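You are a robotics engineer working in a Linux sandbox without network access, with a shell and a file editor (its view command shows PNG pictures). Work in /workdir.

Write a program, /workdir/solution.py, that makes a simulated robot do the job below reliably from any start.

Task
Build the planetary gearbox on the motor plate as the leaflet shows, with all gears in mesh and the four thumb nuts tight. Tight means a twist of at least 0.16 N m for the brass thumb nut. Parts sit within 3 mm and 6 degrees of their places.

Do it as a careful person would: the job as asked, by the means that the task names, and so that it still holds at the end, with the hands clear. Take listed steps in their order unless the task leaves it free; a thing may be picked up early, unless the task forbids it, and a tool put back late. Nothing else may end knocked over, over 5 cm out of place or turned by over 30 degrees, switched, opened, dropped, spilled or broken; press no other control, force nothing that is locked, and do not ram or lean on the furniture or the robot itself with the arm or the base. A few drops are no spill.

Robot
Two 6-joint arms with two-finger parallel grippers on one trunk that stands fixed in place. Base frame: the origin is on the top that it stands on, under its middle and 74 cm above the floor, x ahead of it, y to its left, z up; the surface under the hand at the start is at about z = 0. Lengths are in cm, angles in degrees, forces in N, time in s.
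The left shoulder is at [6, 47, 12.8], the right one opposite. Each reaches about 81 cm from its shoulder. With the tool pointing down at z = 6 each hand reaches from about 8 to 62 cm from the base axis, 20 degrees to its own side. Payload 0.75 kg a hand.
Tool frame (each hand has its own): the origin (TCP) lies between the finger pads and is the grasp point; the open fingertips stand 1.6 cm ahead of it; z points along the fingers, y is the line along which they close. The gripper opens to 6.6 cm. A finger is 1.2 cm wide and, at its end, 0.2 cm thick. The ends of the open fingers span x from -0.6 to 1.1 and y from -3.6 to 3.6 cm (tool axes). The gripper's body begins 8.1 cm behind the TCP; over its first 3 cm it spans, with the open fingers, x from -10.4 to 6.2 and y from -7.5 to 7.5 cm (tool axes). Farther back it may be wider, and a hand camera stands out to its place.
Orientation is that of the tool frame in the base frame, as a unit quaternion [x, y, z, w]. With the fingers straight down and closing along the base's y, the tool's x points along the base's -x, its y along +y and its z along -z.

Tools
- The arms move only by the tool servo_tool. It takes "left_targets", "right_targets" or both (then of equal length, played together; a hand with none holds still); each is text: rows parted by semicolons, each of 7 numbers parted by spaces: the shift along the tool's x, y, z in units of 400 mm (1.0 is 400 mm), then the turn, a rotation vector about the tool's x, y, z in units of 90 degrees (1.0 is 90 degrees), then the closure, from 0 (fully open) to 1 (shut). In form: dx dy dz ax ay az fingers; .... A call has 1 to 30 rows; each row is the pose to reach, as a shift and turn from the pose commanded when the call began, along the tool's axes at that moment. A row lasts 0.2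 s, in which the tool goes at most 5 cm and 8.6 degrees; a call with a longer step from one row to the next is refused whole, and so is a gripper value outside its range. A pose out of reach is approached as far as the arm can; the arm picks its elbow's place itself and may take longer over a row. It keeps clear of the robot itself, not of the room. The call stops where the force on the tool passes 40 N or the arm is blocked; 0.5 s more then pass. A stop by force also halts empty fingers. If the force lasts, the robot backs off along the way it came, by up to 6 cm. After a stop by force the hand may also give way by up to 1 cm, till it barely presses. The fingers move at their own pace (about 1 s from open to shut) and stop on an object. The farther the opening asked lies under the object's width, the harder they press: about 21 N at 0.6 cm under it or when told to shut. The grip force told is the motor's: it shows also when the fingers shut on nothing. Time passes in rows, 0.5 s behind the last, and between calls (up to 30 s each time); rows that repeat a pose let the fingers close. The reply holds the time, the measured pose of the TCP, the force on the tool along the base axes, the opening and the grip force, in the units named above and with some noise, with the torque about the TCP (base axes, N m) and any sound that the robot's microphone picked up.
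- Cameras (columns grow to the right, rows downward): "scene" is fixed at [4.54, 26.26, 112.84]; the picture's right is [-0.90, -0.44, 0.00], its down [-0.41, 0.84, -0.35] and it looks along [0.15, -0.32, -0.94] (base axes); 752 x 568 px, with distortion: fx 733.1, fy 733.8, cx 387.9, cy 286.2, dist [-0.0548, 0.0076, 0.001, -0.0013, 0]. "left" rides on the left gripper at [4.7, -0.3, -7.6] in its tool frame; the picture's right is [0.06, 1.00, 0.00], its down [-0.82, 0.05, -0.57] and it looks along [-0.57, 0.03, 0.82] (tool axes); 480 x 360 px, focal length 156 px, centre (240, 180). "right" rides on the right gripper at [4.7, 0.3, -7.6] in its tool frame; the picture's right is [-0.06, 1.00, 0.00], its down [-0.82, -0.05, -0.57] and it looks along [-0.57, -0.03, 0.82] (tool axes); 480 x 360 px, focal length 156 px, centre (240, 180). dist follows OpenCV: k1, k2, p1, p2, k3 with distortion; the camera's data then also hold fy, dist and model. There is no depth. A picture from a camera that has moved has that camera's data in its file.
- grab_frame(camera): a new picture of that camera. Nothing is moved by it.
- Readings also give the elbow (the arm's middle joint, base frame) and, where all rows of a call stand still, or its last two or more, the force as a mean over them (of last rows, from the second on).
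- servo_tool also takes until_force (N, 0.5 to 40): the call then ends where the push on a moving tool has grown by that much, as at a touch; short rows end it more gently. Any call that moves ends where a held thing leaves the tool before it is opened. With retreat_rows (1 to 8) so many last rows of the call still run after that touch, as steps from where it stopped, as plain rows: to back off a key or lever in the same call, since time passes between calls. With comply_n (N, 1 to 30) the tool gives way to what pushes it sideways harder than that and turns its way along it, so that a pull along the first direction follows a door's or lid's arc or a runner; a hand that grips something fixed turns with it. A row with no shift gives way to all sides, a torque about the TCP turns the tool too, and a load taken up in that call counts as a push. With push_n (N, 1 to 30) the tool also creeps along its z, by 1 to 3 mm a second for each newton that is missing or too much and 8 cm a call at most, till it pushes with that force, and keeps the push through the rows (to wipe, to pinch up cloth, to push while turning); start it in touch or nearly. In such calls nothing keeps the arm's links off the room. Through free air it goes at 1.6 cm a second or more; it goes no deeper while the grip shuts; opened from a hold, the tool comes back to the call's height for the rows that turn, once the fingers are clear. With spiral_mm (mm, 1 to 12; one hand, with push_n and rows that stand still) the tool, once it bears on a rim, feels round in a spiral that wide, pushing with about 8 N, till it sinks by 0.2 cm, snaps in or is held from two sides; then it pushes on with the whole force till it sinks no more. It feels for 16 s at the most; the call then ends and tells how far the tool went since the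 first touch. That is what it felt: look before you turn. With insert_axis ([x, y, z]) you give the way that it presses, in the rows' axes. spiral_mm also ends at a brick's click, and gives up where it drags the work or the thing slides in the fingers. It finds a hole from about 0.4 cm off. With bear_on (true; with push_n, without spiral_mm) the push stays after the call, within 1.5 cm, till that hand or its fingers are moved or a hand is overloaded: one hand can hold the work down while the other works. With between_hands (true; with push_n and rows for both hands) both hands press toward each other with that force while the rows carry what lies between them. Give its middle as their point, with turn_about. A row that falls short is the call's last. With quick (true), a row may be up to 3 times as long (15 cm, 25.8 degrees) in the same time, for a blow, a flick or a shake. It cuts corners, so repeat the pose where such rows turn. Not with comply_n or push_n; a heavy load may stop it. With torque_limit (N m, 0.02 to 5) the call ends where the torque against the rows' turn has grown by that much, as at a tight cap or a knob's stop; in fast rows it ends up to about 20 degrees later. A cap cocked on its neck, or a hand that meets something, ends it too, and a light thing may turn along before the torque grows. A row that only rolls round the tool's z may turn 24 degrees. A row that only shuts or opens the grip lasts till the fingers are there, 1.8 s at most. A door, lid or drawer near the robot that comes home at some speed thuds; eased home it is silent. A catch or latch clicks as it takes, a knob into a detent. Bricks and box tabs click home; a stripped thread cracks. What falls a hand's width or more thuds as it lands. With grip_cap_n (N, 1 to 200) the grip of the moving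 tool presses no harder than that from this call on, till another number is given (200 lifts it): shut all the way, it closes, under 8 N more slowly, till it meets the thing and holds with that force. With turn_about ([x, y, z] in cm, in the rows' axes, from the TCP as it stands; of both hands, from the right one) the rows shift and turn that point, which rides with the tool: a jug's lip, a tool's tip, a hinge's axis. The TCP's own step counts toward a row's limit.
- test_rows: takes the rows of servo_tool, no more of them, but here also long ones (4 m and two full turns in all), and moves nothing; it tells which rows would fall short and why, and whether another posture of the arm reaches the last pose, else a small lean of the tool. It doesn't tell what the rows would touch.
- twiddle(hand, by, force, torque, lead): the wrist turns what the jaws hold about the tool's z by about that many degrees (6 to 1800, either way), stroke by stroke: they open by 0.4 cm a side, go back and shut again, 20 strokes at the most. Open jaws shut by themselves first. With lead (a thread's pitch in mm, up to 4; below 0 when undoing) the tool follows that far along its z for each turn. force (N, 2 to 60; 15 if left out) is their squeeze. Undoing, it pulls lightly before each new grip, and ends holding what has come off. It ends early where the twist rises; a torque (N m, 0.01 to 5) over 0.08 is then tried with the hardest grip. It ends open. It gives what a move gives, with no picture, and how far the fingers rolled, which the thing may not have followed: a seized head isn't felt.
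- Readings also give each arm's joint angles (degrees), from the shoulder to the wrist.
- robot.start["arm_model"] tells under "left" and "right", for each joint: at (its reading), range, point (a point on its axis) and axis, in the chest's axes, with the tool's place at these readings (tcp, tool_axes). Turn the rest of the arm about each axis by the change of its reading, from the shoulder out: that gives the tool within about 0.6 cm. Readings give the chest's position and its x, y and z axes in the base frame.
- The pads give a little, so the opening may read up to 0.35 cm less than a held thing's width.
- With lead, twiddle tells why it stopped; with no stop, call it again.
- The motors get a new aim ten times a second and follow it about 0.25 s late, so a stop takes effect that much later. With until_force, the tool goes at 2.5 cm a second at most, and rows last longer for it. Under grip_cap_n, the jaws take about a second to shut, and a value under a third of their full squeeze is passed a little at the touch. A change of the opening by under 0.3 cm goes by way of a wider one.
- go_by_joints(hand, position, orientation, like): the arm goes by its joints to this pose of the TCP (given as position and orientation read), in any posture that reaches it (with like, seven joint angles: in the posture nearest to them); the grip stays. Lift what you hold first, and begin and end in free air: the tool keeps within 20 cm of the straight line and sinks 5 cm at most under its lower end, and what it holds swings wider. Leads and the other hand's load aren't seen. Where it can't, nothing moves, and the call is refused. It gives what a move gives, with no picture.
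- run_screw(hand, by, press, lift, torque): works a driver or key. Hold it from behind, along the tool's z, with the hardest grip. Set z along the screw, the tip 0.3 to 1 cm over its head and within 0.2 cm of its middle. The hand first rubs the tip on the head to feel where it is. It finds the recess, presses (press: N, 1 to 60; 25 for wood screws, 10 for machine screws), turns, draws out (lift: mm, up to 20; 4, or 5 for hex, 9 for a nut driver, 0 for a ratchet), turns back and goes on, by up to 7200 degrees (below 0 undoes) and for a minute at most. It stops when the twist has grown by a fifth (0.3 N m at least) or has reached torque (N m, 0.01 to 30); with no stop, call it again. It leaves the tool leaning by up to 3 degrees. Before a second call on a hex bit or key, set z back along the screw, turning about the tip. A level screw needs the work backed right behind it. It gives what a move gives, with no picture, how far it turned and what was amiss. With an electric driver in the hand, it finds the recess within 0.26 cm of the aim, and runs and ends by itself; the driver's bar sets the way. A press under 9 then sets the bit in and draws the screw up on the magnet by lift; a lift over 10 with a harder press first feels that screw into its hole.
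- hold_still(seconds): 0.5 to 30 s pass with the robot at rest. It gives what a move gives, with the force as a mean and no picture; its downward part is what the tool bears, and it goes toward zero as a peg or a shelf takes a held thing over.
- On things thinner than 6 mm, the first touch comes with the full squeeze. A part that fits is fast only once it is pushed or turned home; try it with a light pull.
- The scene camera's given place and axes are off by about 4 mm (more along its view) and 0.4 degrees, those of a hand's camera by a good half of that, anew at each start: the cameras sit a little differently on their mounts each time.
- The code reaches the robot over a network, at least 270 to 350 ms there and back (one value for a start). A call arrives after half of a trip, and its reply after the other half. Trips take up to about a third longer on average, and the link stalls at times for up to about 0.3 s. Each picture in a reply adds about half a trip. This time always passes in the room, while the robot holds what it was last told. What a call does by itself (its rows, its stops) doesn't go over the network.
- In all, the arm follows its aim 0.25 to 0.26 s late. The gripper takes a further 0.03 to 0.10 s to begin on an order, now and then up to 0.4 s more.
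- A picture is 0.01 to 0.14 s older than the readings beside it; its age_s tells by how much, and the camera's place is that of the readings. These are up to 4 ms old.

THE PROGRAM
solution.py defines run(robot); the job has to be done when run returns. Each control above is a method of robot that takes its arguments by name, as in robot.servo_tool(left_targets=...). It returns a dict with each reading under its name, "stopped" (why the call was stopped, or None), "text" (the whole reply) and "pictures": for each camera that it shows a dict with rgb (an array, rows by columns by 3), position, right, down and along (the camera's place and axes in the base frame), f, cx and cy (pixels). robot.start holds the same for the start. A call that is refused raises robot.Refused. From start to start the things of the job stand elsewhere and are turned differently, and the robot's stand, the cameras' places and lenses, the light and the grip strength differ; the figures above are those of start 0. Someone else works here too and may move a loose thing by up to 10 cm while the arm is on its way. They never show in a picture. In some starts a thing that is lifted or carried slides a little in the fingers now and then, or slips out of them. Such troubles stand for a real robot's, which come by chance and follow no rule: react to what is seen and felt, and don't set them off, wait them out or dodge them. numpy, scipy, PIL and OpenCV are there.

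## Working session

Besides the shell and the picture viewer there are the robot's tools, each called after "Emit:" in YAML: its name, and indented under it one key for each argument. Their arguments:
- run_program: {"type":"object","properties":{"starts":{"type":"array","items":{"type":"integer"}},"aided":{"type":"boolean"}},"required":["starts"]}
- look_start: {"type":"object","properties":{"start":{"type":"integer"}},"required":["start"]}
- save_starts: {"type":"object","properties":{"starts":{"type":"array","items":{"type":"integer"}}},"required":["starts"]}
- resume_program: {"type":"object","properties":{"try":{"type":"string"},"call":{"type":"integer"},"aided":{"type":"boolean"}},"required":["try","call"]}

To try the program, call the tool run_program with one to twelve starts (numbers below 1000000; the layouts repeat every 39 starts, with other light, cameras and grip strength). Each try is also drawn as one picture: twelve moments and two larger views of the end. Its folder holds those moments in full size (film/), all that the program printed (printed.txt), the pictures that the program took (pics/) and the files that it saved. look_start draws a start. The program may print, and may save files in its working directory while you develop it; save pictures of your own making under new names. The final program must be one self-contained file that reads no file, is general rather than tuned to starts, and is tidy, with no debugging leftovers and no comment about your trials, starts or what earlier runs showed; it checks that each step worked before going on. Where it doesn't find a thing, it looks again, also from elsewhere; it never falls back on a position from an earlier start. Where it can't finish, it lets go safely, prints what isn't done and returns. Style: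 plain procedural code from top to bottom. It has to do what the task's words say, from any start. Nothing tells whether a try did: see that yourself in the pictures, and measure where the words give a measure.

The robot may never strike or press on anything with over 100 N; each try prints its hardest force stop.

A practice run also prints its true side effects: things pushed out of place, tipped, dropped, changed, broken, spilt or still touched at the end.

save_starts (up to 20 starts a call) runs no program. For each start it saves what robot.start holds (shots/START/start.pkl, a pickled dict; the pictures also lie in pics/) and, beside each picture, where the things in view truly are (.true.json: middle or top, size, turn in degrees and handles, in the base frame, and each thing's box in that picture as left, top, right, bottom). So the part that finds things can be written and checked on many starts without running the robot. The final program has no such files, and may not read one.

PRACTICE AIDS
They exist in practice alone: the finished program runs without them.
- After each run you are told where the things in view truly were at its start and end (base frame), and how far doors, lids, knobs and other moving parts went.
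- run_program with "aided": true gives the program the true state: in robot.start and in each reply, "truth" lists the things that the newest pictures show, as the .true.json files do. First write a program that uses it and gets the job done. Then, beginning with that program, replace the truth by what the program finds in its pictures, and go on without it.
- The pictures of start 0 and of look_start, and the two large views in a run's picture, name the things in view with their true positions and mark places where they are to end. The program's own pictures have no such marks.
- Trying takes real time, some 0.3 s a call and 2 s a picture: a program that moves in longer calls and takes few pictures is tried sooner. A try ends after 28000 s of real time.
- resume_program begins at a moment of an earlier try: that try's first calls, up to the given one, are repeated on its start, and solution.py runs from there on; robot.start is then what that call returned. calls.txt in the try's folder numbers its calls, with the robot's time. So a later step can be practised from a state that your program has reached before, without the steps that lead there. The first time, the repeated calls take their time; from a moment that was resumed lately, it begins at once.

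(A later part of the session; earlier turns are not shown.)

```bash
cd /workdir && cat src/e_survey.py src/f_plan.py
```

```text
# ---------------------------------------------------------------- finding things by their colours

def ground(view, pixels, z):
    """Where the rays through these pixels come down to the height z; nan for rays that stay high."""
    camera = view['camera']
    rays = (pixels - view['centre']) / view['f'] @ camera[:3, :2].T + camera[:3, 2]
    return camera[:3, 3] + rays * (z - camera[2, 3]) / np.where(rays[..., 2:] < -0.15, rays[..., 2:], np.nan)


def learn_wood(views):
    """The colour of the table's wood as each camera renders it, as ratios to its blue."""
    for name in {view['name'] for view in views}:
        grid = np.stack(np.meshgrid(np.arange(5, 42), np.arange(-60, 60), [0]), -1).reshape(1, -1, 3)
        colours = np.concatenate([sample(view['image'], project(view, view['camera'], grid))[0]
                                  for view in views if view['name'] == name])
        colours = colours[(colours[:, 2] > 50) & (colours[:, 0] < 215) & (colours[:, 0] > 1.22 * colours[:, 2])]
        JOB['wood'][name] = np.median(colours / colours[:, 2:], 0) if len(colours) > 30 else np.array([1.5, 1.28, 1])


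def colour_masks(view):
    """Sorts the pixels by how they differ from wood of the same blue and from the wood round them."""
    image = view['image'] + 3
    blue = image[..., 2]
    like = blue[..., None] * JOB['wood'][view['name']]
    like = np.where(like < 205, like, 205 + 50 * np.tanh((like - 205) / 50))
    warmth = (image[..., 0] - like[..., 0]) / (np.maximum(like[..., 0] - blue, 0) + 6)
    yellow = np.log(image[..., 1] / like[..., 1])
    red = np.log(image[..., 0] / like[..., 0]) - yellow
    light = np.log(image.mean(-1))
    wood = (warmth > -0.42) & (yellow < 0.25) & (abs(red) < 0.14) & (blue < 246) & (light > 3.5)
    weight = cv2.blur(np.float32(wood), (41, 41)) + 1e-3
    light -= (cv2.blur(np.float32(np.where(wood, light, 0)), (41, 41)) + 1e-3 * 5) / weight
    white = ((warmth < -0.55) | (blue >= 246)) & (red > -0.4) & (red < 0.05)
    table = (warmth > -0.42) & (abs(yellow) < 0.3) & (abs(red) < 0.3) & (blue < 250) & (light > -1.1)
    return {'wood': wood & (light > -0.9), 'flat': table | (red < -0.45), 'grey': white & (light < -0.2),
            'sun': (red > 0.2) & (yellow > 0.05), 'bearing': (red > 0.08) & (yellow < -0.03) & (light > -1.2),
            'nut': (yellow > 0.28) & (red < 0.2), 'spacer': (light < -0.85) & (yellow < 0.15) & (abs(red) < 0.45),
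            'planet': white & (light > -0.9), 'brace': white & (light > -0.5), 'ring': red < -0.45}


def mask_of(view, name):
    """A colour mask of a view as a picture that is nan where the view is blanked."""
    if 'masks' not in view:
        view['masks'] = colour_masks(view)
    return view['masks'][name] + 0 * view['image'][..., 0]


def from_above(view, name, xs, ys, z):
    """A colour mask redrawn on a level grid."""
    points = np.dstack([*np.meshgrid(xs, ys, indexing='ij'), np.full((len(xs), len(ys)), z)])
    return sample(mask_of(view, name), project(view, view['camera'], points))


def spot_plate(view, near, reach):
    """Where round this place the picture best shows a grey square of the plate's size with wood round it."""
    xs, ys = (np.arange(-half - 10, half + 10, 0.25) + middle for middle, half in zip(near, reach))
    grey, wood = (np.nan_to_num(from_above(view, name, xs, ys, PLATE_TOP)) for name in ('grey', 'wood'))
    inner, outer = (60, 60), (72, 72)
    border = (cv2.blur(wood, outer) * 72 ** 2 - cv2.blur(wood, inner) * 60 ** 2) / (72 ** 2 - 60 ** 2)
    score = (cv2.blur(grey - wood, inner) + 0.5 * border)[40:-40, 40:-40]
    row, column = np.unravel_index(score.argmax(), score.shape)
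    return np.array([xs[row + 40], ys[column + 40], 0]), score.max()


def silhouette(view, kind, frame, margin=0.0):
    low, high = 0.7 * margin * np.array([-1, 1]) * (frame[2, 2] < 0.9) + [0, PARTS[kind]['height']]
    points = [polar(radius + margin, np.arange(24) * np.pi / 12, np.interp(z, [0, PARTS[kind]['height']], [low, high]))
              for radius, z in PARTS[kind]['profile']]
    return cv2.convexHull(np.float32(project(view, view['camera'], apply(frame, np.concatenate(points)))))[:, 0]


def wood_round(view, kind, frame):
    """The share of a part's surroundings that is bare table."""
    margin = 0.3 + 2.5 * np.linalg.norm(frame[:3, 3] - view['camera'][:3, 3]) / view['f']
    return np.nan_to_num(sample(mask_of(view, 'wood'), silhouette(view, kind, frame, margin))).mean()


def centroid(outline):
    moments = cv2.moments(outline)
    return np.array([moments['m10'], moments['m01']]) / max(moments['m00'], 1e-6)


def loose_part(kind, place, evidence, weight, arms):
    """An entry for the list of loose parts; arms is a complex number that turns four times as fast as the part."""
    return {'kind': kind, 'place': place * [1, 1, 0], 'evidence': evidence, 'weight': weight, 'arms': weight * arms,
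            'tilt': 0, 'tried': [], 'doubts': 0, 'relays': 0}


def match_patch(view, kind, hull, place, tilt):
    """Centres a part's silhouette on a patch; gives how well the two agree, and the part's place."""
    for _ in range(2):
        middle = centroid(silhouette(view, kind, resting(kind, place, tilt)))
        place = place + np.r_[(ground(view, centroid(hull), 1) - ground(view, middle, 1))[:2], 0, 0]
    if not np.isfinite(place).all():
        return 0, place
    frame = resting(kind, place, tilt)
    outline = silhouette(view, kind, frame)
    shared = cv2.intersectConvexConvex(hull, outline)[0]
    return shared / (cv2.contourArea(hull) + cv2.contourArea(outline) - shared) * wood_round(view, kind, frame) ** 3, place


def find_parts(view):
    """The patches that have a part's colour, size and shape, and wood round them."""
    found = []
    for kind, part in PARTS.items():
        mask = np.uint8(mask_of(view, kind) > 0)
        labels, boxes, middles = cv2.connectedComponentsWithStats(cv2.dilate(mask, np.ones((2, 2))))[1:]
        for label in np.flatnonzero(boxes[1:, 4] > 20) + 1:
            middle = ground(view, middles[label], part['height'] / 2)
            distance = np.linalg.norm(middle - view['camera'][:3, 3])
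            if not (distance < 0.42 * view['f'] and -12 < middle[0] < 80 and abs(middle[1]) < 90):
                continue
            pixels = np.argwhere((labels == label) & (mask > 0))[:, None, ::-1]
            hull = cv2.convexHull(np.float32(pixels + [[0.4, 0], [-0.4, 0], [0, 0.4], [0, -0.4]]).reshape(-1, 2))[:, 0]
            spread = (ground(view, pixels, middle[2]) - middle) @ [1, 1j, 0]
            start = np.r_[middle[:2], 0, np.angle(np.nansum(spread ** 2)) / 2]
            lies = [(0, 0)] + [(tilt, turn) for tilt in part.get('rests', ())[:1] for turn in (0, 90) if kind in JOB['lost']]
            match, place = max((match_patch(view, kind, hull, start + [0, 0, 0, turn * DEG], tilt * DEG) for tilt, turn in lies),
                               key=lambda one: one[0])
            if match > 0.35 and part['filled'][0] < len(pixels) / cv2.contourArea(hull) < part['filled'][1]:
                weight = (view['camera'][2, 3] / distance ** 2) ** 2
                found.append(dict(loose_part(kind, place[:3], match ** 2, weight, (spread ** 4).mean()),
                                  pixel=project(view, view['camera'], place[:3] + UP * middle[2])))
    return found


def fallen_pose(view, kind, near):
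    """The tilt and the place of a part that this picture shows fallen over rather than upright, or None."""
    fits = []
    for tilt in np.array((0,) + PARTS[kind]['rests']) * DEG:
        turns = np.arange(0, 360, 20 if np.sin(tilt) > 0.1 else 360) * DEG
        start = best_match(view, kind, np.r_[near[:3], 0], 1.2, turns, tilt)
        fit = fit_part(view, kind, start, start, [1, 1, 0.1], tilt=tilt)
        frame = resting(kind, fit['x'], tilt)
        score = fit['share'] + edge_scores(view, frame, outline_edges(kind, invert(frame) @ view['camera']), np.zeros((1, 3)))[0]
        fits.append((score + 0.1 * (tilt == 0), tilt, fit, frame))
    score, tilt, fit, frame = max(fits, key=lambda one: one[0])
    say('   rests', ['%.0f: %.2f %.2f' % (one[1] / DEG, one[0], one[2]['share']) for one in fits], round(wood_round(view, kind, frame), 2))
    return (tilt, fit['x']) if tilt and score > LOOKS[kind]['fallen'] and wood_round(view, kind, frame) > 0.6 else None


def radius_of(kind):
    return max(radius for radius, z in PARTS[kind]['profile'])


def note_parts(view):
    """Adds what a picture shows to the list of loose parts."""
    for new in find_parts(view):
        for old in JOB['parts']:
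            apart = np.linalg.norm(old['place'] - new['place'])
            if old['kind'] == new['kind'] and apart < 1.1 + radius_of(new['kind']) * (not old['doubts']):
                for name in ('weight', 'evidence', 'arms'):
                    old[name] += new[name]
                old['place'] = old['place'] + (new['place'] - old['place']) * new['weight'] / old['weight']
                break
        else:
            if np.abs(new['place'][:2] - JOB['plate'][:2]).max() > PLATE_HALF:
                JOB['parts'].append(new)


def calibrate_on_parts(hand, views):
    """Fits the errors of an arm that is too far from the plate to the parts that the other cameras have placed."""
    marks = [(view, [new for new in find_parts(view) if any(old['kind'] == new['kind'] for old in JOB['parts'])]) for view in views]
    found = [new for view, some in marks for new in some]

    def places(errors):
        cameras = [dict(view, camera=true_tool(hand, view['q'], errors) @ camera_mount(hand, errors)) for view, some in marks]
        return np.array([ground(camera, new['pixel'], PARTS[new['kind']]['height'] / 2)[:2]
                         for camera, (view, some) in zip(cameras, marks) for new in some])

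    errors = ARM[hand]['errors']
    for scale in (5, 4, 3, 2, 1.5, 1, 1, 0.7) if found else ():
        goals = np.array([min((old['place'][:2] for old in JOB['parts'] if old['kind'] == new['kind']),
                              key=lambda one: np.linalg.norm(one - place)) for new, place in zip(found, places(errors))])
        weights = scale / (scale ** 2 + ((places(errors) - goals) ** 2).sum(1, keepdims=True))
        errors = solve(lambda x: np.r_[x / ERROR_SPREAD, np.nan_to_num(weights * (places(x) - goals)).ravel()], errors, 1)[0]
    ARM[hand]['errors'] = errors


# ---------------------------------------------------------------- the map of what stands on the table

MAP_X, MAP_Y = np.arange(-20, 90, 0.5), np.arange(-100, 100, 0.5)


def robot_posts():
    """The arms' feet and the scene camera's pole as upright tubes: x, y, inner radius, outer radius, top."""
    return [(*arm['shoulder'][:2], -9, radius, top) for arm in ARM.values() for radius, top in ((FOOT_RADIUS, FOOT_TOP), (7.3, 15))
            ] + [(0, 0, -9, 7.3, 3.5), (0, 0, -9, 5.8, 100)]


def map_table(views):
    """The room left at each height. Where no bare table is seen, something rises away from the robot like a leaflet."""
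    flat = np.array([from_above(view, 'flat', MAP_X, MAP_Y, 0) for view in views])
    x, y = np.meshgrid(MAP_X, MAP_Y, indexing='ij')
    near = np.array([np.hypot(x - view['camera'][0, 3], y - view['camera'][1, 3]) < 1.3 * view['camera'][2, 3] for view in views])
    free = (((flat > 0.5) & near).sum(0) > 0.45 * (np.isfinite(flat) & near).sum(0)) | (x < 0)
    free |= np.maximum(abs(x - JOB['plate'][0]), abs(y - JOB['plate'][1])) < PLATE_HALF + 2.5
    for part in JOB['parts']:
        free |= np.hypot(x - part['place'][0], y - part['place'][1]) < radius_of(part['kind']) + 1.7
    for post_x, post_y, _, radius, _ in robot_posts():
        free |= np.hypot(x - post_x, y - post_y) < radius + 1
    taken = cv2.morphologyEx(np.uint8(~free), cv2.MORPH_OPEN, np.ones((3, 3)))
    labels, boxes = cv2.connectedComponentsWithStats(taken)[1:3]
    taken |= cv2.morphologyEx(taken * (boxes[labels, 4] > 1500), cv2.MORPH_CLOSE, np.ones((21, 1)))
    heights = np.zeros(free.shape, np.float32)
    for row in range(1, len(MAP_X)):
        heights[row] = taken[row] * np.clip(heights[row - 1] + 0.5 * 1.7, 2.5, 22)
    layers = [np.uint8(heights > level) for level in range(24)]
    JOB['room'] = np.array([cv2.distanceTransform(1 - layer, cv2.DIST_L2, 3) - cv2.distanceTransform(layer, cv2.DIST_L2, 3)
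                            for layer in layers]) / 2


# ---------------------------------------------------------------- poses and ways that touch nothing

JOINT_LIMITS = np.array([[-168, -100, 6, -168, -100, -166], [168, 66, 170, 168, 121, 166]]) * DEG
HOVER, OPEN_BY, RELAY_COST = 4.5, 2.2, 2.5
TURNS = np.arange(0, 360, 15) * DEG


def grid(xs, ys, zs):
    return np.stack(np.meshgrid(xs, ys, zs), -1).reshape(-1, 3)


BODY = np.concatenate([grid(np.linspace(-2.3, 2.3, 4), np.linspace(-8.5, 8.5, 18), [-6.8]),
                       grid(np.linspace(2, 7, 6), np.linspace(-2.5, 2.5, 5), [-7.4, -11]),
                       grid(np.linspace(-10.5, -4, 6), np.linspace(-3.5, 3.5, 7), [-8.6]),
                       grid([-12.5], np.linspace(-3.5, 3.5, 7), [-10, -15])])


def gripper_points(opening):
    points = [BODY]
    for up in np.arange(0, 8, 0.6):
        xs = np.linspace(max(-0.15 - 0.39 * up, -2.8), 0.86 + 0.2 * up + (up > 5), 2 + int(up))
        ys = opening / 2 + np.array([0.1 * up, min(0.22 + 0.43 * up, 2.6)])
        points.append(grid(xs, np.r_[ys, -ys], [TIP - up]))
    return np.concatenate(points)


def seat_of(kind, index):
    """The middle of a fitted part's foot, in the plate's frame."""
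    return polar(ORBIT * (PARTS[kind]['count'] == 4), (index + 0.5) * np.pi / 2, PARTS[kind]['seat'])


def gearbox_posts():
    """The pins and the fitted parts as upright tubes, in the plate's frame."""
    posts = [(*seat_of('nut', index)[:2], -9, 0.4, PIN_TOP) for index in range(4)]
    for kind, index in JOB['built']:
        x, y, z = seat_of(kind, index)
        if kind == 'brace':
            posts += [(*seat_of('nut', arm)[:2] * share, -9, 1.0, z + 1) for arm in range(4) for share in (0.3, 0.65, 1)]
        else:
            posts += [(x, y, 6.3 if kind == 'ring' else -9, radius, z + top) for radius, top in PARTS[kind]['profile'][1:]]
    return np.array(posts)


def known_posts(apart_from=None, within=0.5):
    """The gearbox, the loose parts and the robot's own posts as upright tubes."""
    gearbox = gearbox_posts()
    gearbox[:, [0, 1, 4]] = apply(plate_frame(), gearbox[:, [0, 1, 4]])
    posts = [(*part['place'][:2], 6.3 if part['kind'] == 'ring' else -9, radius, part['place'][2] + top)
             for part in JOB['parts'] if part['evidence'] > 0.3 for radius, top in PARTS[part['kind']]['profile'][1:]]
    posts = np.r_[gearbox, posts + robot_posts()]
    return posts if apart_from is None else posts[np.hypot(*(posts[:, :2] - apart_from[:2]).T) > within]


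def post_gaps(points, posts):
    """The gap between each point and each post; the posts are along the first axis."""
    x, y, z = np.moveaxis(np.float32(points), -1, 0)
    for post_x, post_y, inner, outer, top in np.float32(posts):
        distance = np.sqrt((x - post_x) ** 2 + (y - post_y) ** 2)
        yield np.maximum(np.maximum(distance - outer, inner - distance), z - top)


def gaps(points, posts):
    """For each set of points, the gap to the plate, its board, the unknown things and each post."""
    x, y, z = np.moveaxis(np.float32(points), -1, 0)
    across, along = abs(x - JOB['plate'][0]), abs(y - JOB['plate'][1])
    cells = [np.clip(index, 0, size - 1).astype(int)
             for index, size in zip((z - 0.5, 2 * (x - MAP_X[0]) + 0.5, 2 * (y - MAP_Y[0]) + 0.5), JOB['room'].shape)]
    out = [np.maximum(np.maximum(across, along) - PLATE_HALF, z - PLATE_TOP),
           np.maximum(np.maximum(across - BOARD_HALF[0], along - BOARD_HALF[1]), z - 1.3),
           JOB['room'][tuple(cells)] - 0.8 - 0.08 * np.minimum(z, 12)]
    return np.stack([gap.min(-1) for some in (out, post_gaps(points, posts)) for gap in some], -1)


def placed(tools, points):
    tools = np.array(tools)
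    return points @ tools[:, :3, :3].transpose(0, 2, 1) + tools[:, None, :3, 3]


def clear_way(hand, goal, lowest):
    """The lowest and shortest way to a pose that keeps the hand and its load clear of everything."""
    arm = ARM[hand]
    if JOB['room'] is None:
        return route(hand, tool_now(hand), goal, max(lowest, 17), 80)
    ways = [route(hand, tool_now(hand), goal, height, farthest)
            for height in (8, 12, 17, 22, 28) if height >= lowest for farthest in (80, 46, 34)]
    points, posts = gripper_points(arm['width'])[::2], known_posts()
    if arm['held']:
        radii = np.linspace(0, radius_of(arm['held']['kind']) + 0.3, 6)[:, None]
        points = np.r_[points, apply(arm['held']['grip'], polar(radii, np.arange(20) * np.pi / 10).reshape(-1, 3))]

    def cost(way):
        tight = np.maximum(2 - gaps(placed(way, points), posts).min(0), 0)
        return (tight ** 2).sum() + 0.02 * len(way) + 0.01 * np.mean([tool[2, 3] for tool in way])

    return min(ways, key=cost)


def travel(hand, goal):
    """Goes to a pose, by a higher way if the first is stopped; False if it isn't reached or the load is lost."""
    for lowest in (0, 22):
        know_command(hand)
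        if follow(hand, [joints_for(hand, tool) for tool in clear_way(hand, goal, lowest)]):
            return True
        if ARM[hand]['held'] and not holds(hand):
            return False
    return np.linalg.norm(tool_now(hand)[:3, 3] - goal[:3, 3]) < 2


def grasp(kind, style):
    """The tool's pose in the frame of a part; the style is its lean and, on the ring, the side of the middle."""
    (lean, side), (tip, along, _) = style, PARTS[kind]['grip']
    rotation = facing(45 * DEG * (kind == 'brace'), lean * DEG)
    return pose(rotation, np.array([0, side * RING_WALL, tip + 0.5 * abs(np.sin(lean * DEG))]) - rotation @ [along, 0, TIP])


def width_of(part):
    """How wide a listed part is where it is taken."""
    return PARTS[part['kind']]['waist'][1] if part['tilt'] else PARTS[part['kind']]['grip'][2]


def fallen_grasp(kind, frame, yaw, lean, depth=0.45):
    """The tool's pose with its fingertips this far past the waist of a fallen part, or else just off the table."""
    waist, rotation = apply(frame, UP * PARTS[kind]['waist'][0]), facing(yaw, lean)
    depth = min(depth, (waist[2] - 0.1 - 0.5 * abs(np.sin(lean))) / np.cos(lean))
    return pose(rotation, waist - rotation @ [0.35, 0, TIP - depth])


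def crowding(kind, place, tools, width):
    """For each of these poses of the tool round a part of this width, how close it comes to other things."""
    on_plate = place[2] > 3
    points = placed(tools, gripper_points(min(width + (0.8 if on_plate else OPEN_BY), FULL_OPENING)))
    posts = known_posts(place, 0.5 if on_plate else min(radius_of(kind) + 0.5, 3))
    posts = posts[np.hypot(*(posts[:, :2] - place[:2]).T) - posts[:, 3] < 20]
    room = np.c_[gaps(points, posts)[:, int(on_plate):], points[:, :len(BODY), 2].min(1) - 1]
    return (4 * np.maximum(0.9 - room, 0) ** 2 + 5 * (room < 0.1)).sum(1)


def strain(hand, tool, headroom=2.5):
    """How awkward a pose, and one that much higher, is for the arm; inf where it can't take them."""
    longest = max(span(hand, tool), span(hand, shifted(tool, UP * headroom)))
    q = joints_for(hand, tool) if longest < LONGEST_SPAN else JOINT_LIMITS[0]
    return 0.3 * max(longest - 58.5, 0) + 0.15 * q[5] ** 2 if ((q > JOINT_LIMITS[0]) & (q < JOINT_LIMITS[1])).all() else np.inf


def grasp_options(kind, place, turn, headroom=2.5, hands=HANDS):
    """For each hand and style, the cost and the turn of the best grasp of a part that stands at this place."""
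    turns, options = turn + TURNS[::6 if kind == 'brace' else 1], {}
    for style in [(lean, side) for lean in (0, 10, -10, 20, -20, 30, -30, 40) for side in ((-1, 1) if kind == 'ring' else (0,))]:
        tools = [standing(np.r_[place, one]) @ grasp(kind, style) for one in turns]
        shared = crowding(kind, place, tools, PARTS[kind]['grip'][2]) + (style[0] / (16 if place[2] > 3 else 35)) ** 2
        for hand in hands:
            costs = shared + [strain(hand, tool, headroom) for tool in tools]
            if costs.min() < np.inf:
                options[hand, style] = costs.min(), turns[costs.argmin()]
    return options


def doubt(part, key):
    """What its earlier misses add to the cost of taking a part with this hand and style."""
    return len(part['tried']) + part['tried'].count(key) + 3 * part['doubts'] + 2 * (part['evidence'] < 1.5)


def pick_options(part):
    x, y = min(((part['place'] - arm['shoulder'])[:2] for arm in ARM.values()), key=np.linalg.norm)
    options = grasp_options(part['kind'], part['place'], np.angle(part['arms']) / 4 if part['kind'] == 'brace' else np.arctan2(y, x))
    return {key: (cost + doubt(part, key), turn) for key, (cost, turn) in options.items()}


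def seat_options(kind, index):
    options = grasp_options(kind, apply(plate_frame(), seat_of(kind, index)), JOB['plate'][2] + 45 * DEG,
                            PIN_TOP + 0.5 - PARTS[kind]['seat'], JOB['placers'])
    return {key: value for key, value in options.items() if kind != 'nut' or key[1][0] == 0}


def best_pair(first, second):
    """The cost, and the hand and style, of the best grip that serves at both ends of a move."""
    return min(((first[key][0] + second[key][0], key) for key in first if key in second), default=(np.inf, None))


def free_spots(kind, hands, near):
    """The ten best bare places on the table for these hands."""
    spots = grid(np.arange(9, 52, 3.0), np.arange(-45, 46, 3.0), [0])
    room = gaps(spots[:, None], known_posts()).min(1) - radius_of(kind)
    room -= 9 * (np.abs(spots[:, :2] - JOB['plate'][:2]).max(1) < PLATE_HALF + radius_of(kind) + 4)
    costs = 0.03 * np.linalg.norm(spots - near, axis=1) + np.maximum(4.5 - room, 0) ** 2
    for hand in hands:
        costs += (0.1 * (np.hypot(*(spots[:, :2] - ARM[hand]['shoulder'][:2]).T) - 37)) ** 2
    return [spots[k] for k in np.argsort(costs)[:10] if room[k] > 1]


def candidates(kind):
    """The listed parts of a kind, the surest first."""
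    return sorted((part for part in JOB['parts'] if part['kind'] == kind and part['evidence'] > 0.12),
                  key=lambda part: (part['doubts'], -part['evidence']))


def righting_moves(part):
    """The ways to take a fallen part with the hand leaning one way and set it down with the hand leaning the other."""
    kind, tilt, moves = part['kind'], part['tilt'], []
    wanted = min(tilt + 10 * DEG, (95 if kind == 'planet' else 80) * DEG)
    for turn in part['turn'] + TURNS[::1 if tilt > 3 else 12 if kind in ('spacer', 'bearing') else 24]:
        frame = resting(kind, np.r_[part['place'], turn], tilt)
        for side, lean, swing in ((0, -50, 95), (0, -35, 80), (0, -15, 60), (0, 10, 35), (1, 43, 95), (1, 25, 60), (1, 0, 35)):
            tool, swing = fallen_grasp(kind, frame, turn + side * np.pi, lean * DEG), min(swing * DEG, wanted)
            shared = crowding(kind, part['place'], [tool], width_of(part))[0] + 7 * (wanted - swing)
            for key in ((hand, (lean, side)) for hand in HANDS):
                moves.append({'cost': shared + strain(key[0], tool, 4) + doubt(part, key), 'part': part, 'key': key, 'turn': turn,
                              'hold': invert(frame) @ tool, 'tilt': tilt - swing, 'spots': []})
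    return moves


def choose_move(kind):
    """The easiest next move for a part of this kind: onto the plate, to a spot from which it gets there, or upright."""
    free = [index for index in range(PARTS[kind]['count']) if (kind, index) not in JOB['built']]
    parts = candidates(kind)[:len(free)]
    seats = {index: seat_options(kind, index) for index in free}
    easiest = min(seats.values(), key=lambda options: min(options.values(), default=(np.inf,)))
    picks = [(part, pick_options(part)) for part in parts if not part['tilt']]
    moves = [move for part in parts if part['tilt'] for move in righting_moves(part)]
    for part, options in picks:
        for index in free:
            cost, key = best_pair(options, seats[index])
            if key:
                moves.append({'cost': cost, 'part': part, 'key': key, 'turn': options[key][1], 'hold': grasp(kind, key[1]),
                              'index': index, 'end turn': seats[index][key][1]})
    for part, options in picks if easiest else ():
        least = min(options.values(), default=(np.inf,))[0] + min(easiest.values())[0] + RELAY_COST
        if least < min((move['cost'] for move in moves), default=np.inf):
            for spot in free_spots(kind, [min(one, key=one.get)[0] for one in (options, easiest)], part['place']):
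                there = grasp_options(kind, spot, 0)
                cost, key = best_pair(options, there)
                if key:
                    moves.append({'cost': cost + best_pair(there, easiest)[0] + RELAY_COST + 3 * part['relays'], 'part': part,
                                  'key': key, 'turn': options[key][1], 'hold': grasp(kind, key[1]), 'spots': [spot]})
    return min((move for move in moves if move['cost'] < np.inf), key=lambda move: move['cost'], default=None)
```

```bash
cd /workdir && cat src/g_start.py src/g_stray.py src/z_dev.py
```

```text
# ---------------------------------------------------------------- getting to know the table

# Where each hand looks from: heading and distance from its shoulder, and lean.
SURVEY = ((30, 19, 10), (10, 19, -12), (-20, 19, 10), (-45, 19, -12), (-70, 19, 10), (-100, 19, -12),
          (-85, 46, 10), (-45, 46, 10), (-5, 46, 10), (35, 46, 10))


def outward(hand):
    return 1 if hand == 'left' else -1


def park(hand):
    want_opening(hand, FULL_OPENING)
    travel(hand, stance_pose(hand, [outward(hand) * 5 * DEG, 22, 24, 0, 0]))


def take_turn(hand):
    """Gets the other hand out of this one's way."""
    if JOB['busy'] not in (None, hand):
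        park(JOB['busy'])
    JOB['busy'] = hand


def survey(turn=0):
    """Pictures of the whole table from both hands and, with the hands drawn back, from the scene camera."""
    views = []
    for hand in HANDS:
        take_turn(hand)
        want_opening(hand, FULL_OPENING)
        for heading, distance, lean in SURVEY:
            travel(hand, stance_pose(hand, [outward(hand) * heading * DEG, distance, 29, turn * DEG, lean * DEG]))
            views.append(look(hand))
    take_turn(None)
    return views + [plain_view('scene', JOB['robot'].grab_frame(camera='scene')['pictures']['scene'])]


def plate_viewpoint(hand, back, z, yaw, lean):
    """A pose that looks at the plate from this far back, or from farther and higher if the arm is too short."""
    offset = JOB['plate'][:2] - ARM[hand]['shoulder'][:2]
    for short in np.arange(0, 40, 0.5):
        far = min(short / 10, 1)
        slant = np.clip(np.arctan2(back + short + 7, z + 6 * far) - 20 * DEG, lean * DEG, 40 * DEG)
        tool = stance_pose(hand, [np.arctan2(offset[1], offset[0]), np.hypot(*offset) - back - short, z + 6 * far,
                                  yaw * (1 - 0.6 * far) * DEG, slant])
        if span(hand, tool) < LONGEST_SPAN - 1:
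            break
    return tool


def learn_arm(hand):
    """Looks at the plate from several sides to find the arm's errors; gives the pictures."""
    take_turn(hand)
    views, count = [], 0
    for viewpoint in ((0, 19, 0, 0), (1, 16, 70, 0), (1, 16, -70, 0), (3, 16, 0, 20), (12, 24, 0, 0), (2, 18, 35, -10), (2, 18, -35, 10)):
        travel(hand, plate_viewpoint(hand, *viewpoint))
        views.append(look(hand))
        place = spot_plate(views[-1], JOB['plate'], (8, 8))[0]
        fit = fit_plate(views[-1], invert(plate_frame(place)) @ views[-1]['camera'], (12, 8, 4, 2, 2),
                        np.r_[[0.08] * 3, [1.5] * 3] / (1 + (count > 0)))
        say(hand, 'plate', place, fit['x'] * [57, 57, 57, 1, 1, 1], fit['sides'], round(fit['share'], 2))
        if fit['sides'] >= 3 and fit['share'] > 0.68:
            note_sighting(views[-1], fit)
            calibrate()
            count += 1
        if count == 5:
            break
    if count >= 3:
        JOB['placers'].append(hand)
    say(hand, ARM[hand]['errors'][:6] / DEG, JOB['plate'])
    return views


def get_ready():
    """Finds the plate, the arms' errors, the parts and what stands in the way; False if the plate isn't found."""
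    for hand in HANDS:
        seat_camera(hand, [JOB['robot'].start['pictures'][hand]])
        park(hand)
    for turn in (0, 40):
        views = survey(turn)
        learn_wood(views)
        guesses = [spot_plate(view, [30, 5], (17, 45)) for view in views]
        JOB['plate'] = JOB['plate guess'] = max(guesses, key=lambda guess: guess[1])[0]
        for hand in HANDS:
            if np.hypot(*(JOB['plate'] - ARM[hand]['shoulder'])[:2]) < 69:
                views += learn_arm(hand)
        if JOB['placers']:
            break
        JOB['sightings'].clear()
    else:
        return False
    scene, (guess, _) = views[2 * len(SURVEY)], guesses[-1]
    JOB['scene shift'] = (JOB['plate'] - guess) * [1, 1, 0] * (np.hypot(*(JOB['plate'] - guess)[:2]) < 3)
    scene['camera'] = shifted(scene['camera'], JOB['scene shift'])
    for name in sorted(HANDS + ('scene',), key=lambda name: (name not in JOB['placers'], name != 'scene')):
        own = [view for view in views if view['name'] == name]
        if name in HANDS and name not in JOB['placers']:
            calibrate_on_parts(name, [place_view(view) for view in own])
        for view in own:
            note_parts(view if view is scene else place_view(view))
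    map_table(views)
    return True


# ---------------------------------------------------------------- parts that have fallen onto the plate

def in_sight(view, points):
    """Which of these points of the plate's frame the gearbox doesn't hide from a camera."""
    rays = view['camera'][:3, 3] - points
    line_of_sight = points[:, None] + np.arange(0.3, 6, 0.6)[:, None] * (rays / rays[:, 2:])[:, None]
    return np.min([gap.min(-1) for gap in post_gaps(line_of_sight, gearbox_posts())], 0) > 0


def likely_spots(views, kind):
    """The free places over the plate at which the pictures together show most of a part's colour."""
    span, shades = np.arange(-7.5, 7.6, 0.3), []
    spots = grid(span, span, np.arange(0.6, 6.1, 0.3))
    room = np.min([spots[:, 2], *post_gaps(spots, gearbox_posts())], 0)
    spots = spots[(room > 0.4) & (room < radius_of(kind) + 0.7)]
    for view in views:
        shade = cv2.GaussianBlur(view['image'] @ np.float32([-0.6, 1.6, -1] if kind == 'bearing' else LOOKS[kind]['tint']), (0, 0), 3)
        shade = np.concatenate([sample(shade, project(view, view['camera'], some)[None])[0] for some in np.array_split(spots, 4)])
        shades.append(np.where(in_sight(view, spots), shade, np.nan))
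    shades = (np.nansum(shades, 0) + 0.5 * np.nanmedian(shades)) / (np.isfinite(shades).sum(0) + 0.5)
    best = []
    for _ in range(6):
        best.append(spots[shades.argmin()])
        shades[np.linalg.norm(spots - best[-1], axis=1) < 1.2] = np.inf
    return best


def about_middle(kind, middle, tilt, turn):
    """The pose of a tilted part from the place of its middle."""
    return standing(np.r_[middle, turn]) @ pose(rot_y(tilt), 0) @ pose(np.eye(3), -UP * PARTS[kind]['height'] / 2)


def best_lie(views, kind, middle, axes, step):
    """Tries a part with each of these tilts and turns at the places round this one; gives the score, middle, tilt and turn of the best."""
    span = np.arange(-2, 3) * step
    shifts, best = grid(span, span, span), (-1,)
    clear = [in_sight(view, middle + UP * 0.3 + polar(0.6, TURNS)).mean() for view in views]
    body = np.concatenate([polar(radius * share, TURNS[::4], z) for radius, z in PARTS[kind]['profile'] for share in (0.5, 0.85)])
    posts = gearbox_posts()
    for tilt, turn in axes:
        frame = about_middle(kind, middle, tilt, turn)
        scores = sum(weight * edge_scores(view, frame, outline_edges(kind, invert(frame) @ view['camera'])[::2], shifts)
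                     for view, weight in zip(views, clear) if weight > 0.2) / (sum(clear) + 0.5)
        inside = -np.min(list(post_gaps(apply(frame, body) + shifts[:, None], posts)), 0)
        scores = scores - 0.8 * np.maximum(inside - 0.15, 0).mean(1)
        best = max(best, (np.max(scores), middle + shifts[np.argmax(scores)], tilt, turn), key=lambda one: one[0])
    return best


def stray_pose(views, kind):
    """The score, middle, tilt and turn in the plate's frame of the best match for a part that lies loose on the gearbox."""
    axes = [(tilt, turn) for tilt in np.arange(0, 181, 30) * DEG
            for turn in np.linspace(0, 2 * np.pi, max(round(12 * np.sin(tilt)), 1), endpoint=False)]
    lies = []
    for spot in likely_spots(views, kind):
        score, middle, tilt, turn = best_lie(views, kind, spot, axes, 0.25)
        nearby = [(tilt + one * DEG, turn + other * DEG) for one in (-12, 0, 12) for other in (-24, -12, 0, 12, 24)]
        lies.append(best_lie(views, kind, middle, nearby, 0.1))
    say('   strays', [(round(one[0], 2), one[1], round(one[2] / DEG), round(one[3] / DEG)) for one in lies])
    say('   lies', JOB.update(lies=lies))
    return max(lies, key=lambda one: one[0])


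def stray_grasp(hand, kind, frame):
    """The cost, the tool's pose in the part's frame and the opening of the best grasp of a part that has this pose on the gearbox."""
    radii, heights = np.transpose(PARTS[kind]['profile'])
    posts, grasps = known_posts()[:len(gearbox_posts())], []
    for yaw in TURNS:
        skew = facing(yaw)[:, 1] @ frame[:3, 2]
        width = 2 * (radii * np.sqrt(1 - skew ** 2) + abs(skew * (heights - PARTS[kind]['waist'][0]))).max()
        opening = min(width + 0.8, FULL_OPENING)
        points = np.r_[gripper_points(opening), gripper_points(PARTS[kind]['waist'][1])]
        for lean, depth in ((lean, depth) for lean in (0, 20, -20) for depth in (0.7, 0.4, 0.1)):
            tool = fallen_grasp(kind, frame, yaw, lean * DEG, depth)
            tight = np.maximum(0.25 - gaps(placed([tool], points), posts), 0)
            grasps.append((12 * (tight ** 2).sum() + 3 * skew ** 2 + abs(lean) / 60 - depth + strain(hand, tool, 6), invert(frame) @ tool, opening))
    return min(grasps, key=lambda one: one[0])

import pickle, traceback, time, os
LOG = []
OUT = open('trace.txt', 'a')
np.set_printoptions(precision=2, suppress=True, linewidth=220)
NAMES = {'sun': 'sun gear', 'planet': 'planet gear', 'spacer': 'pin spacer', 'bearing': 'planet bearing', 'ring': 'ring gear', 'brace': 'cross brace', 'nut': 'brass thumb nut'}
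DEV = {'first': 0}
def say(*a): print('%4d' % (len(LOG) - 1 + DEV['first']), *a, file=OUT, flush=True)
class Spy:
    def __init__(s, robot): s.r = robot; s.start = robot.start; s.Refused = robot.Refused; s.truth = robot.start.get('truth') or []; s.last = robot.start; LOG.append(('start', {}, robot.start))
    def __getattr__(s, name):
        def f(**k):
            r = getattr(s.r, name)(**k)
            e = dict(r)
            if r.get('pictures'): e['pictures'] = {c: dict(p, rgb=cv2.imencode('.png', p['rgb'])[1]) for c, p in r['pictures'].items()}
            LOG.append((name, k, e, {h: {n: (v.copy() if hasattr(v, 'copy') else v) for n, v in ARM[h].items()} for h in HANDS}, JOB.get('plate')))
            if r.get('truth'): s.truth = r['truth']
            if 'clock' in r: s.last = r
            odd = {a: b for a, b in r.items() if not a.startswith(('left_', 'right_', 'chest', 'text', 'truth', 'pictures', 'clock', 'left joints', 'right joints', 'stopped', 'taken', 'stops so'))}
            if (r['stopped'] and 'torque grew' not in r['stopped']) or odd: say('!!', name, r['stopped'], odd)
            return r
        return f
def tru(kind, frame):
    T = [t for t in JOB['robot'].truth if t['name'] == NAMES[kind]]
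    if not T: return ''
    t = min(T, key=lambda t: np.hypot(*(np.array(t['centre'][:2]) - frame[:2, 3])))
    return 'TRUE %s yaw %s tilt %s z %s' % (t['centre'][:2], t['yaw'], t['tilt'], t['foot_top_z'][0])
def force(h): return JOB['robot'].last[h + '_wrist_force']
def checkpoint():
    job = {k: v for k, v in JOB.items() if k not in ('robot', 'room')}
    if not DEV.get('room'): DEV['room'] = 1; np.savez_compressed('room.npz', room=JOB['room'].clip(-30, 30).astype(np.float16))
    pickle.dump((ARM, job), open('state_%d.pkl' % (len(LOG) - 1 + DEV['first']), 'wb'))
_choose = choose_move
def choose_move(kind):
    checkpoint(); say('t', JOB['robot'].last.get('clock')); return _choose(kind)
def restore(robot, run, call):
    arm, job = pickle.load(open('/workdir/runs/%s/state_%d.pkl' % (run, call), 'rb'))
    JOB.update(job, robot=robot, room=np.load('/workdir/runs/%s/room.npz' % run)['room'].astype(np.float32)); DEV['first'] = call
    for h in HANDS: ARM[h].update(arm[h])
    for p in JOB['parts']: p.setdefault('tried', []); p.setdefault('relays', 0); p.setdefault('tilt', 0)
    JOB.setdefault('lost', [])
_run = run
def run(robot):
    try: main(Spy(robot))
    except Exception: say(traceback.format_exc()); print("crashed")
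    finally: pickle.dump(LOG, open('log.pkl', 'wb'))
```

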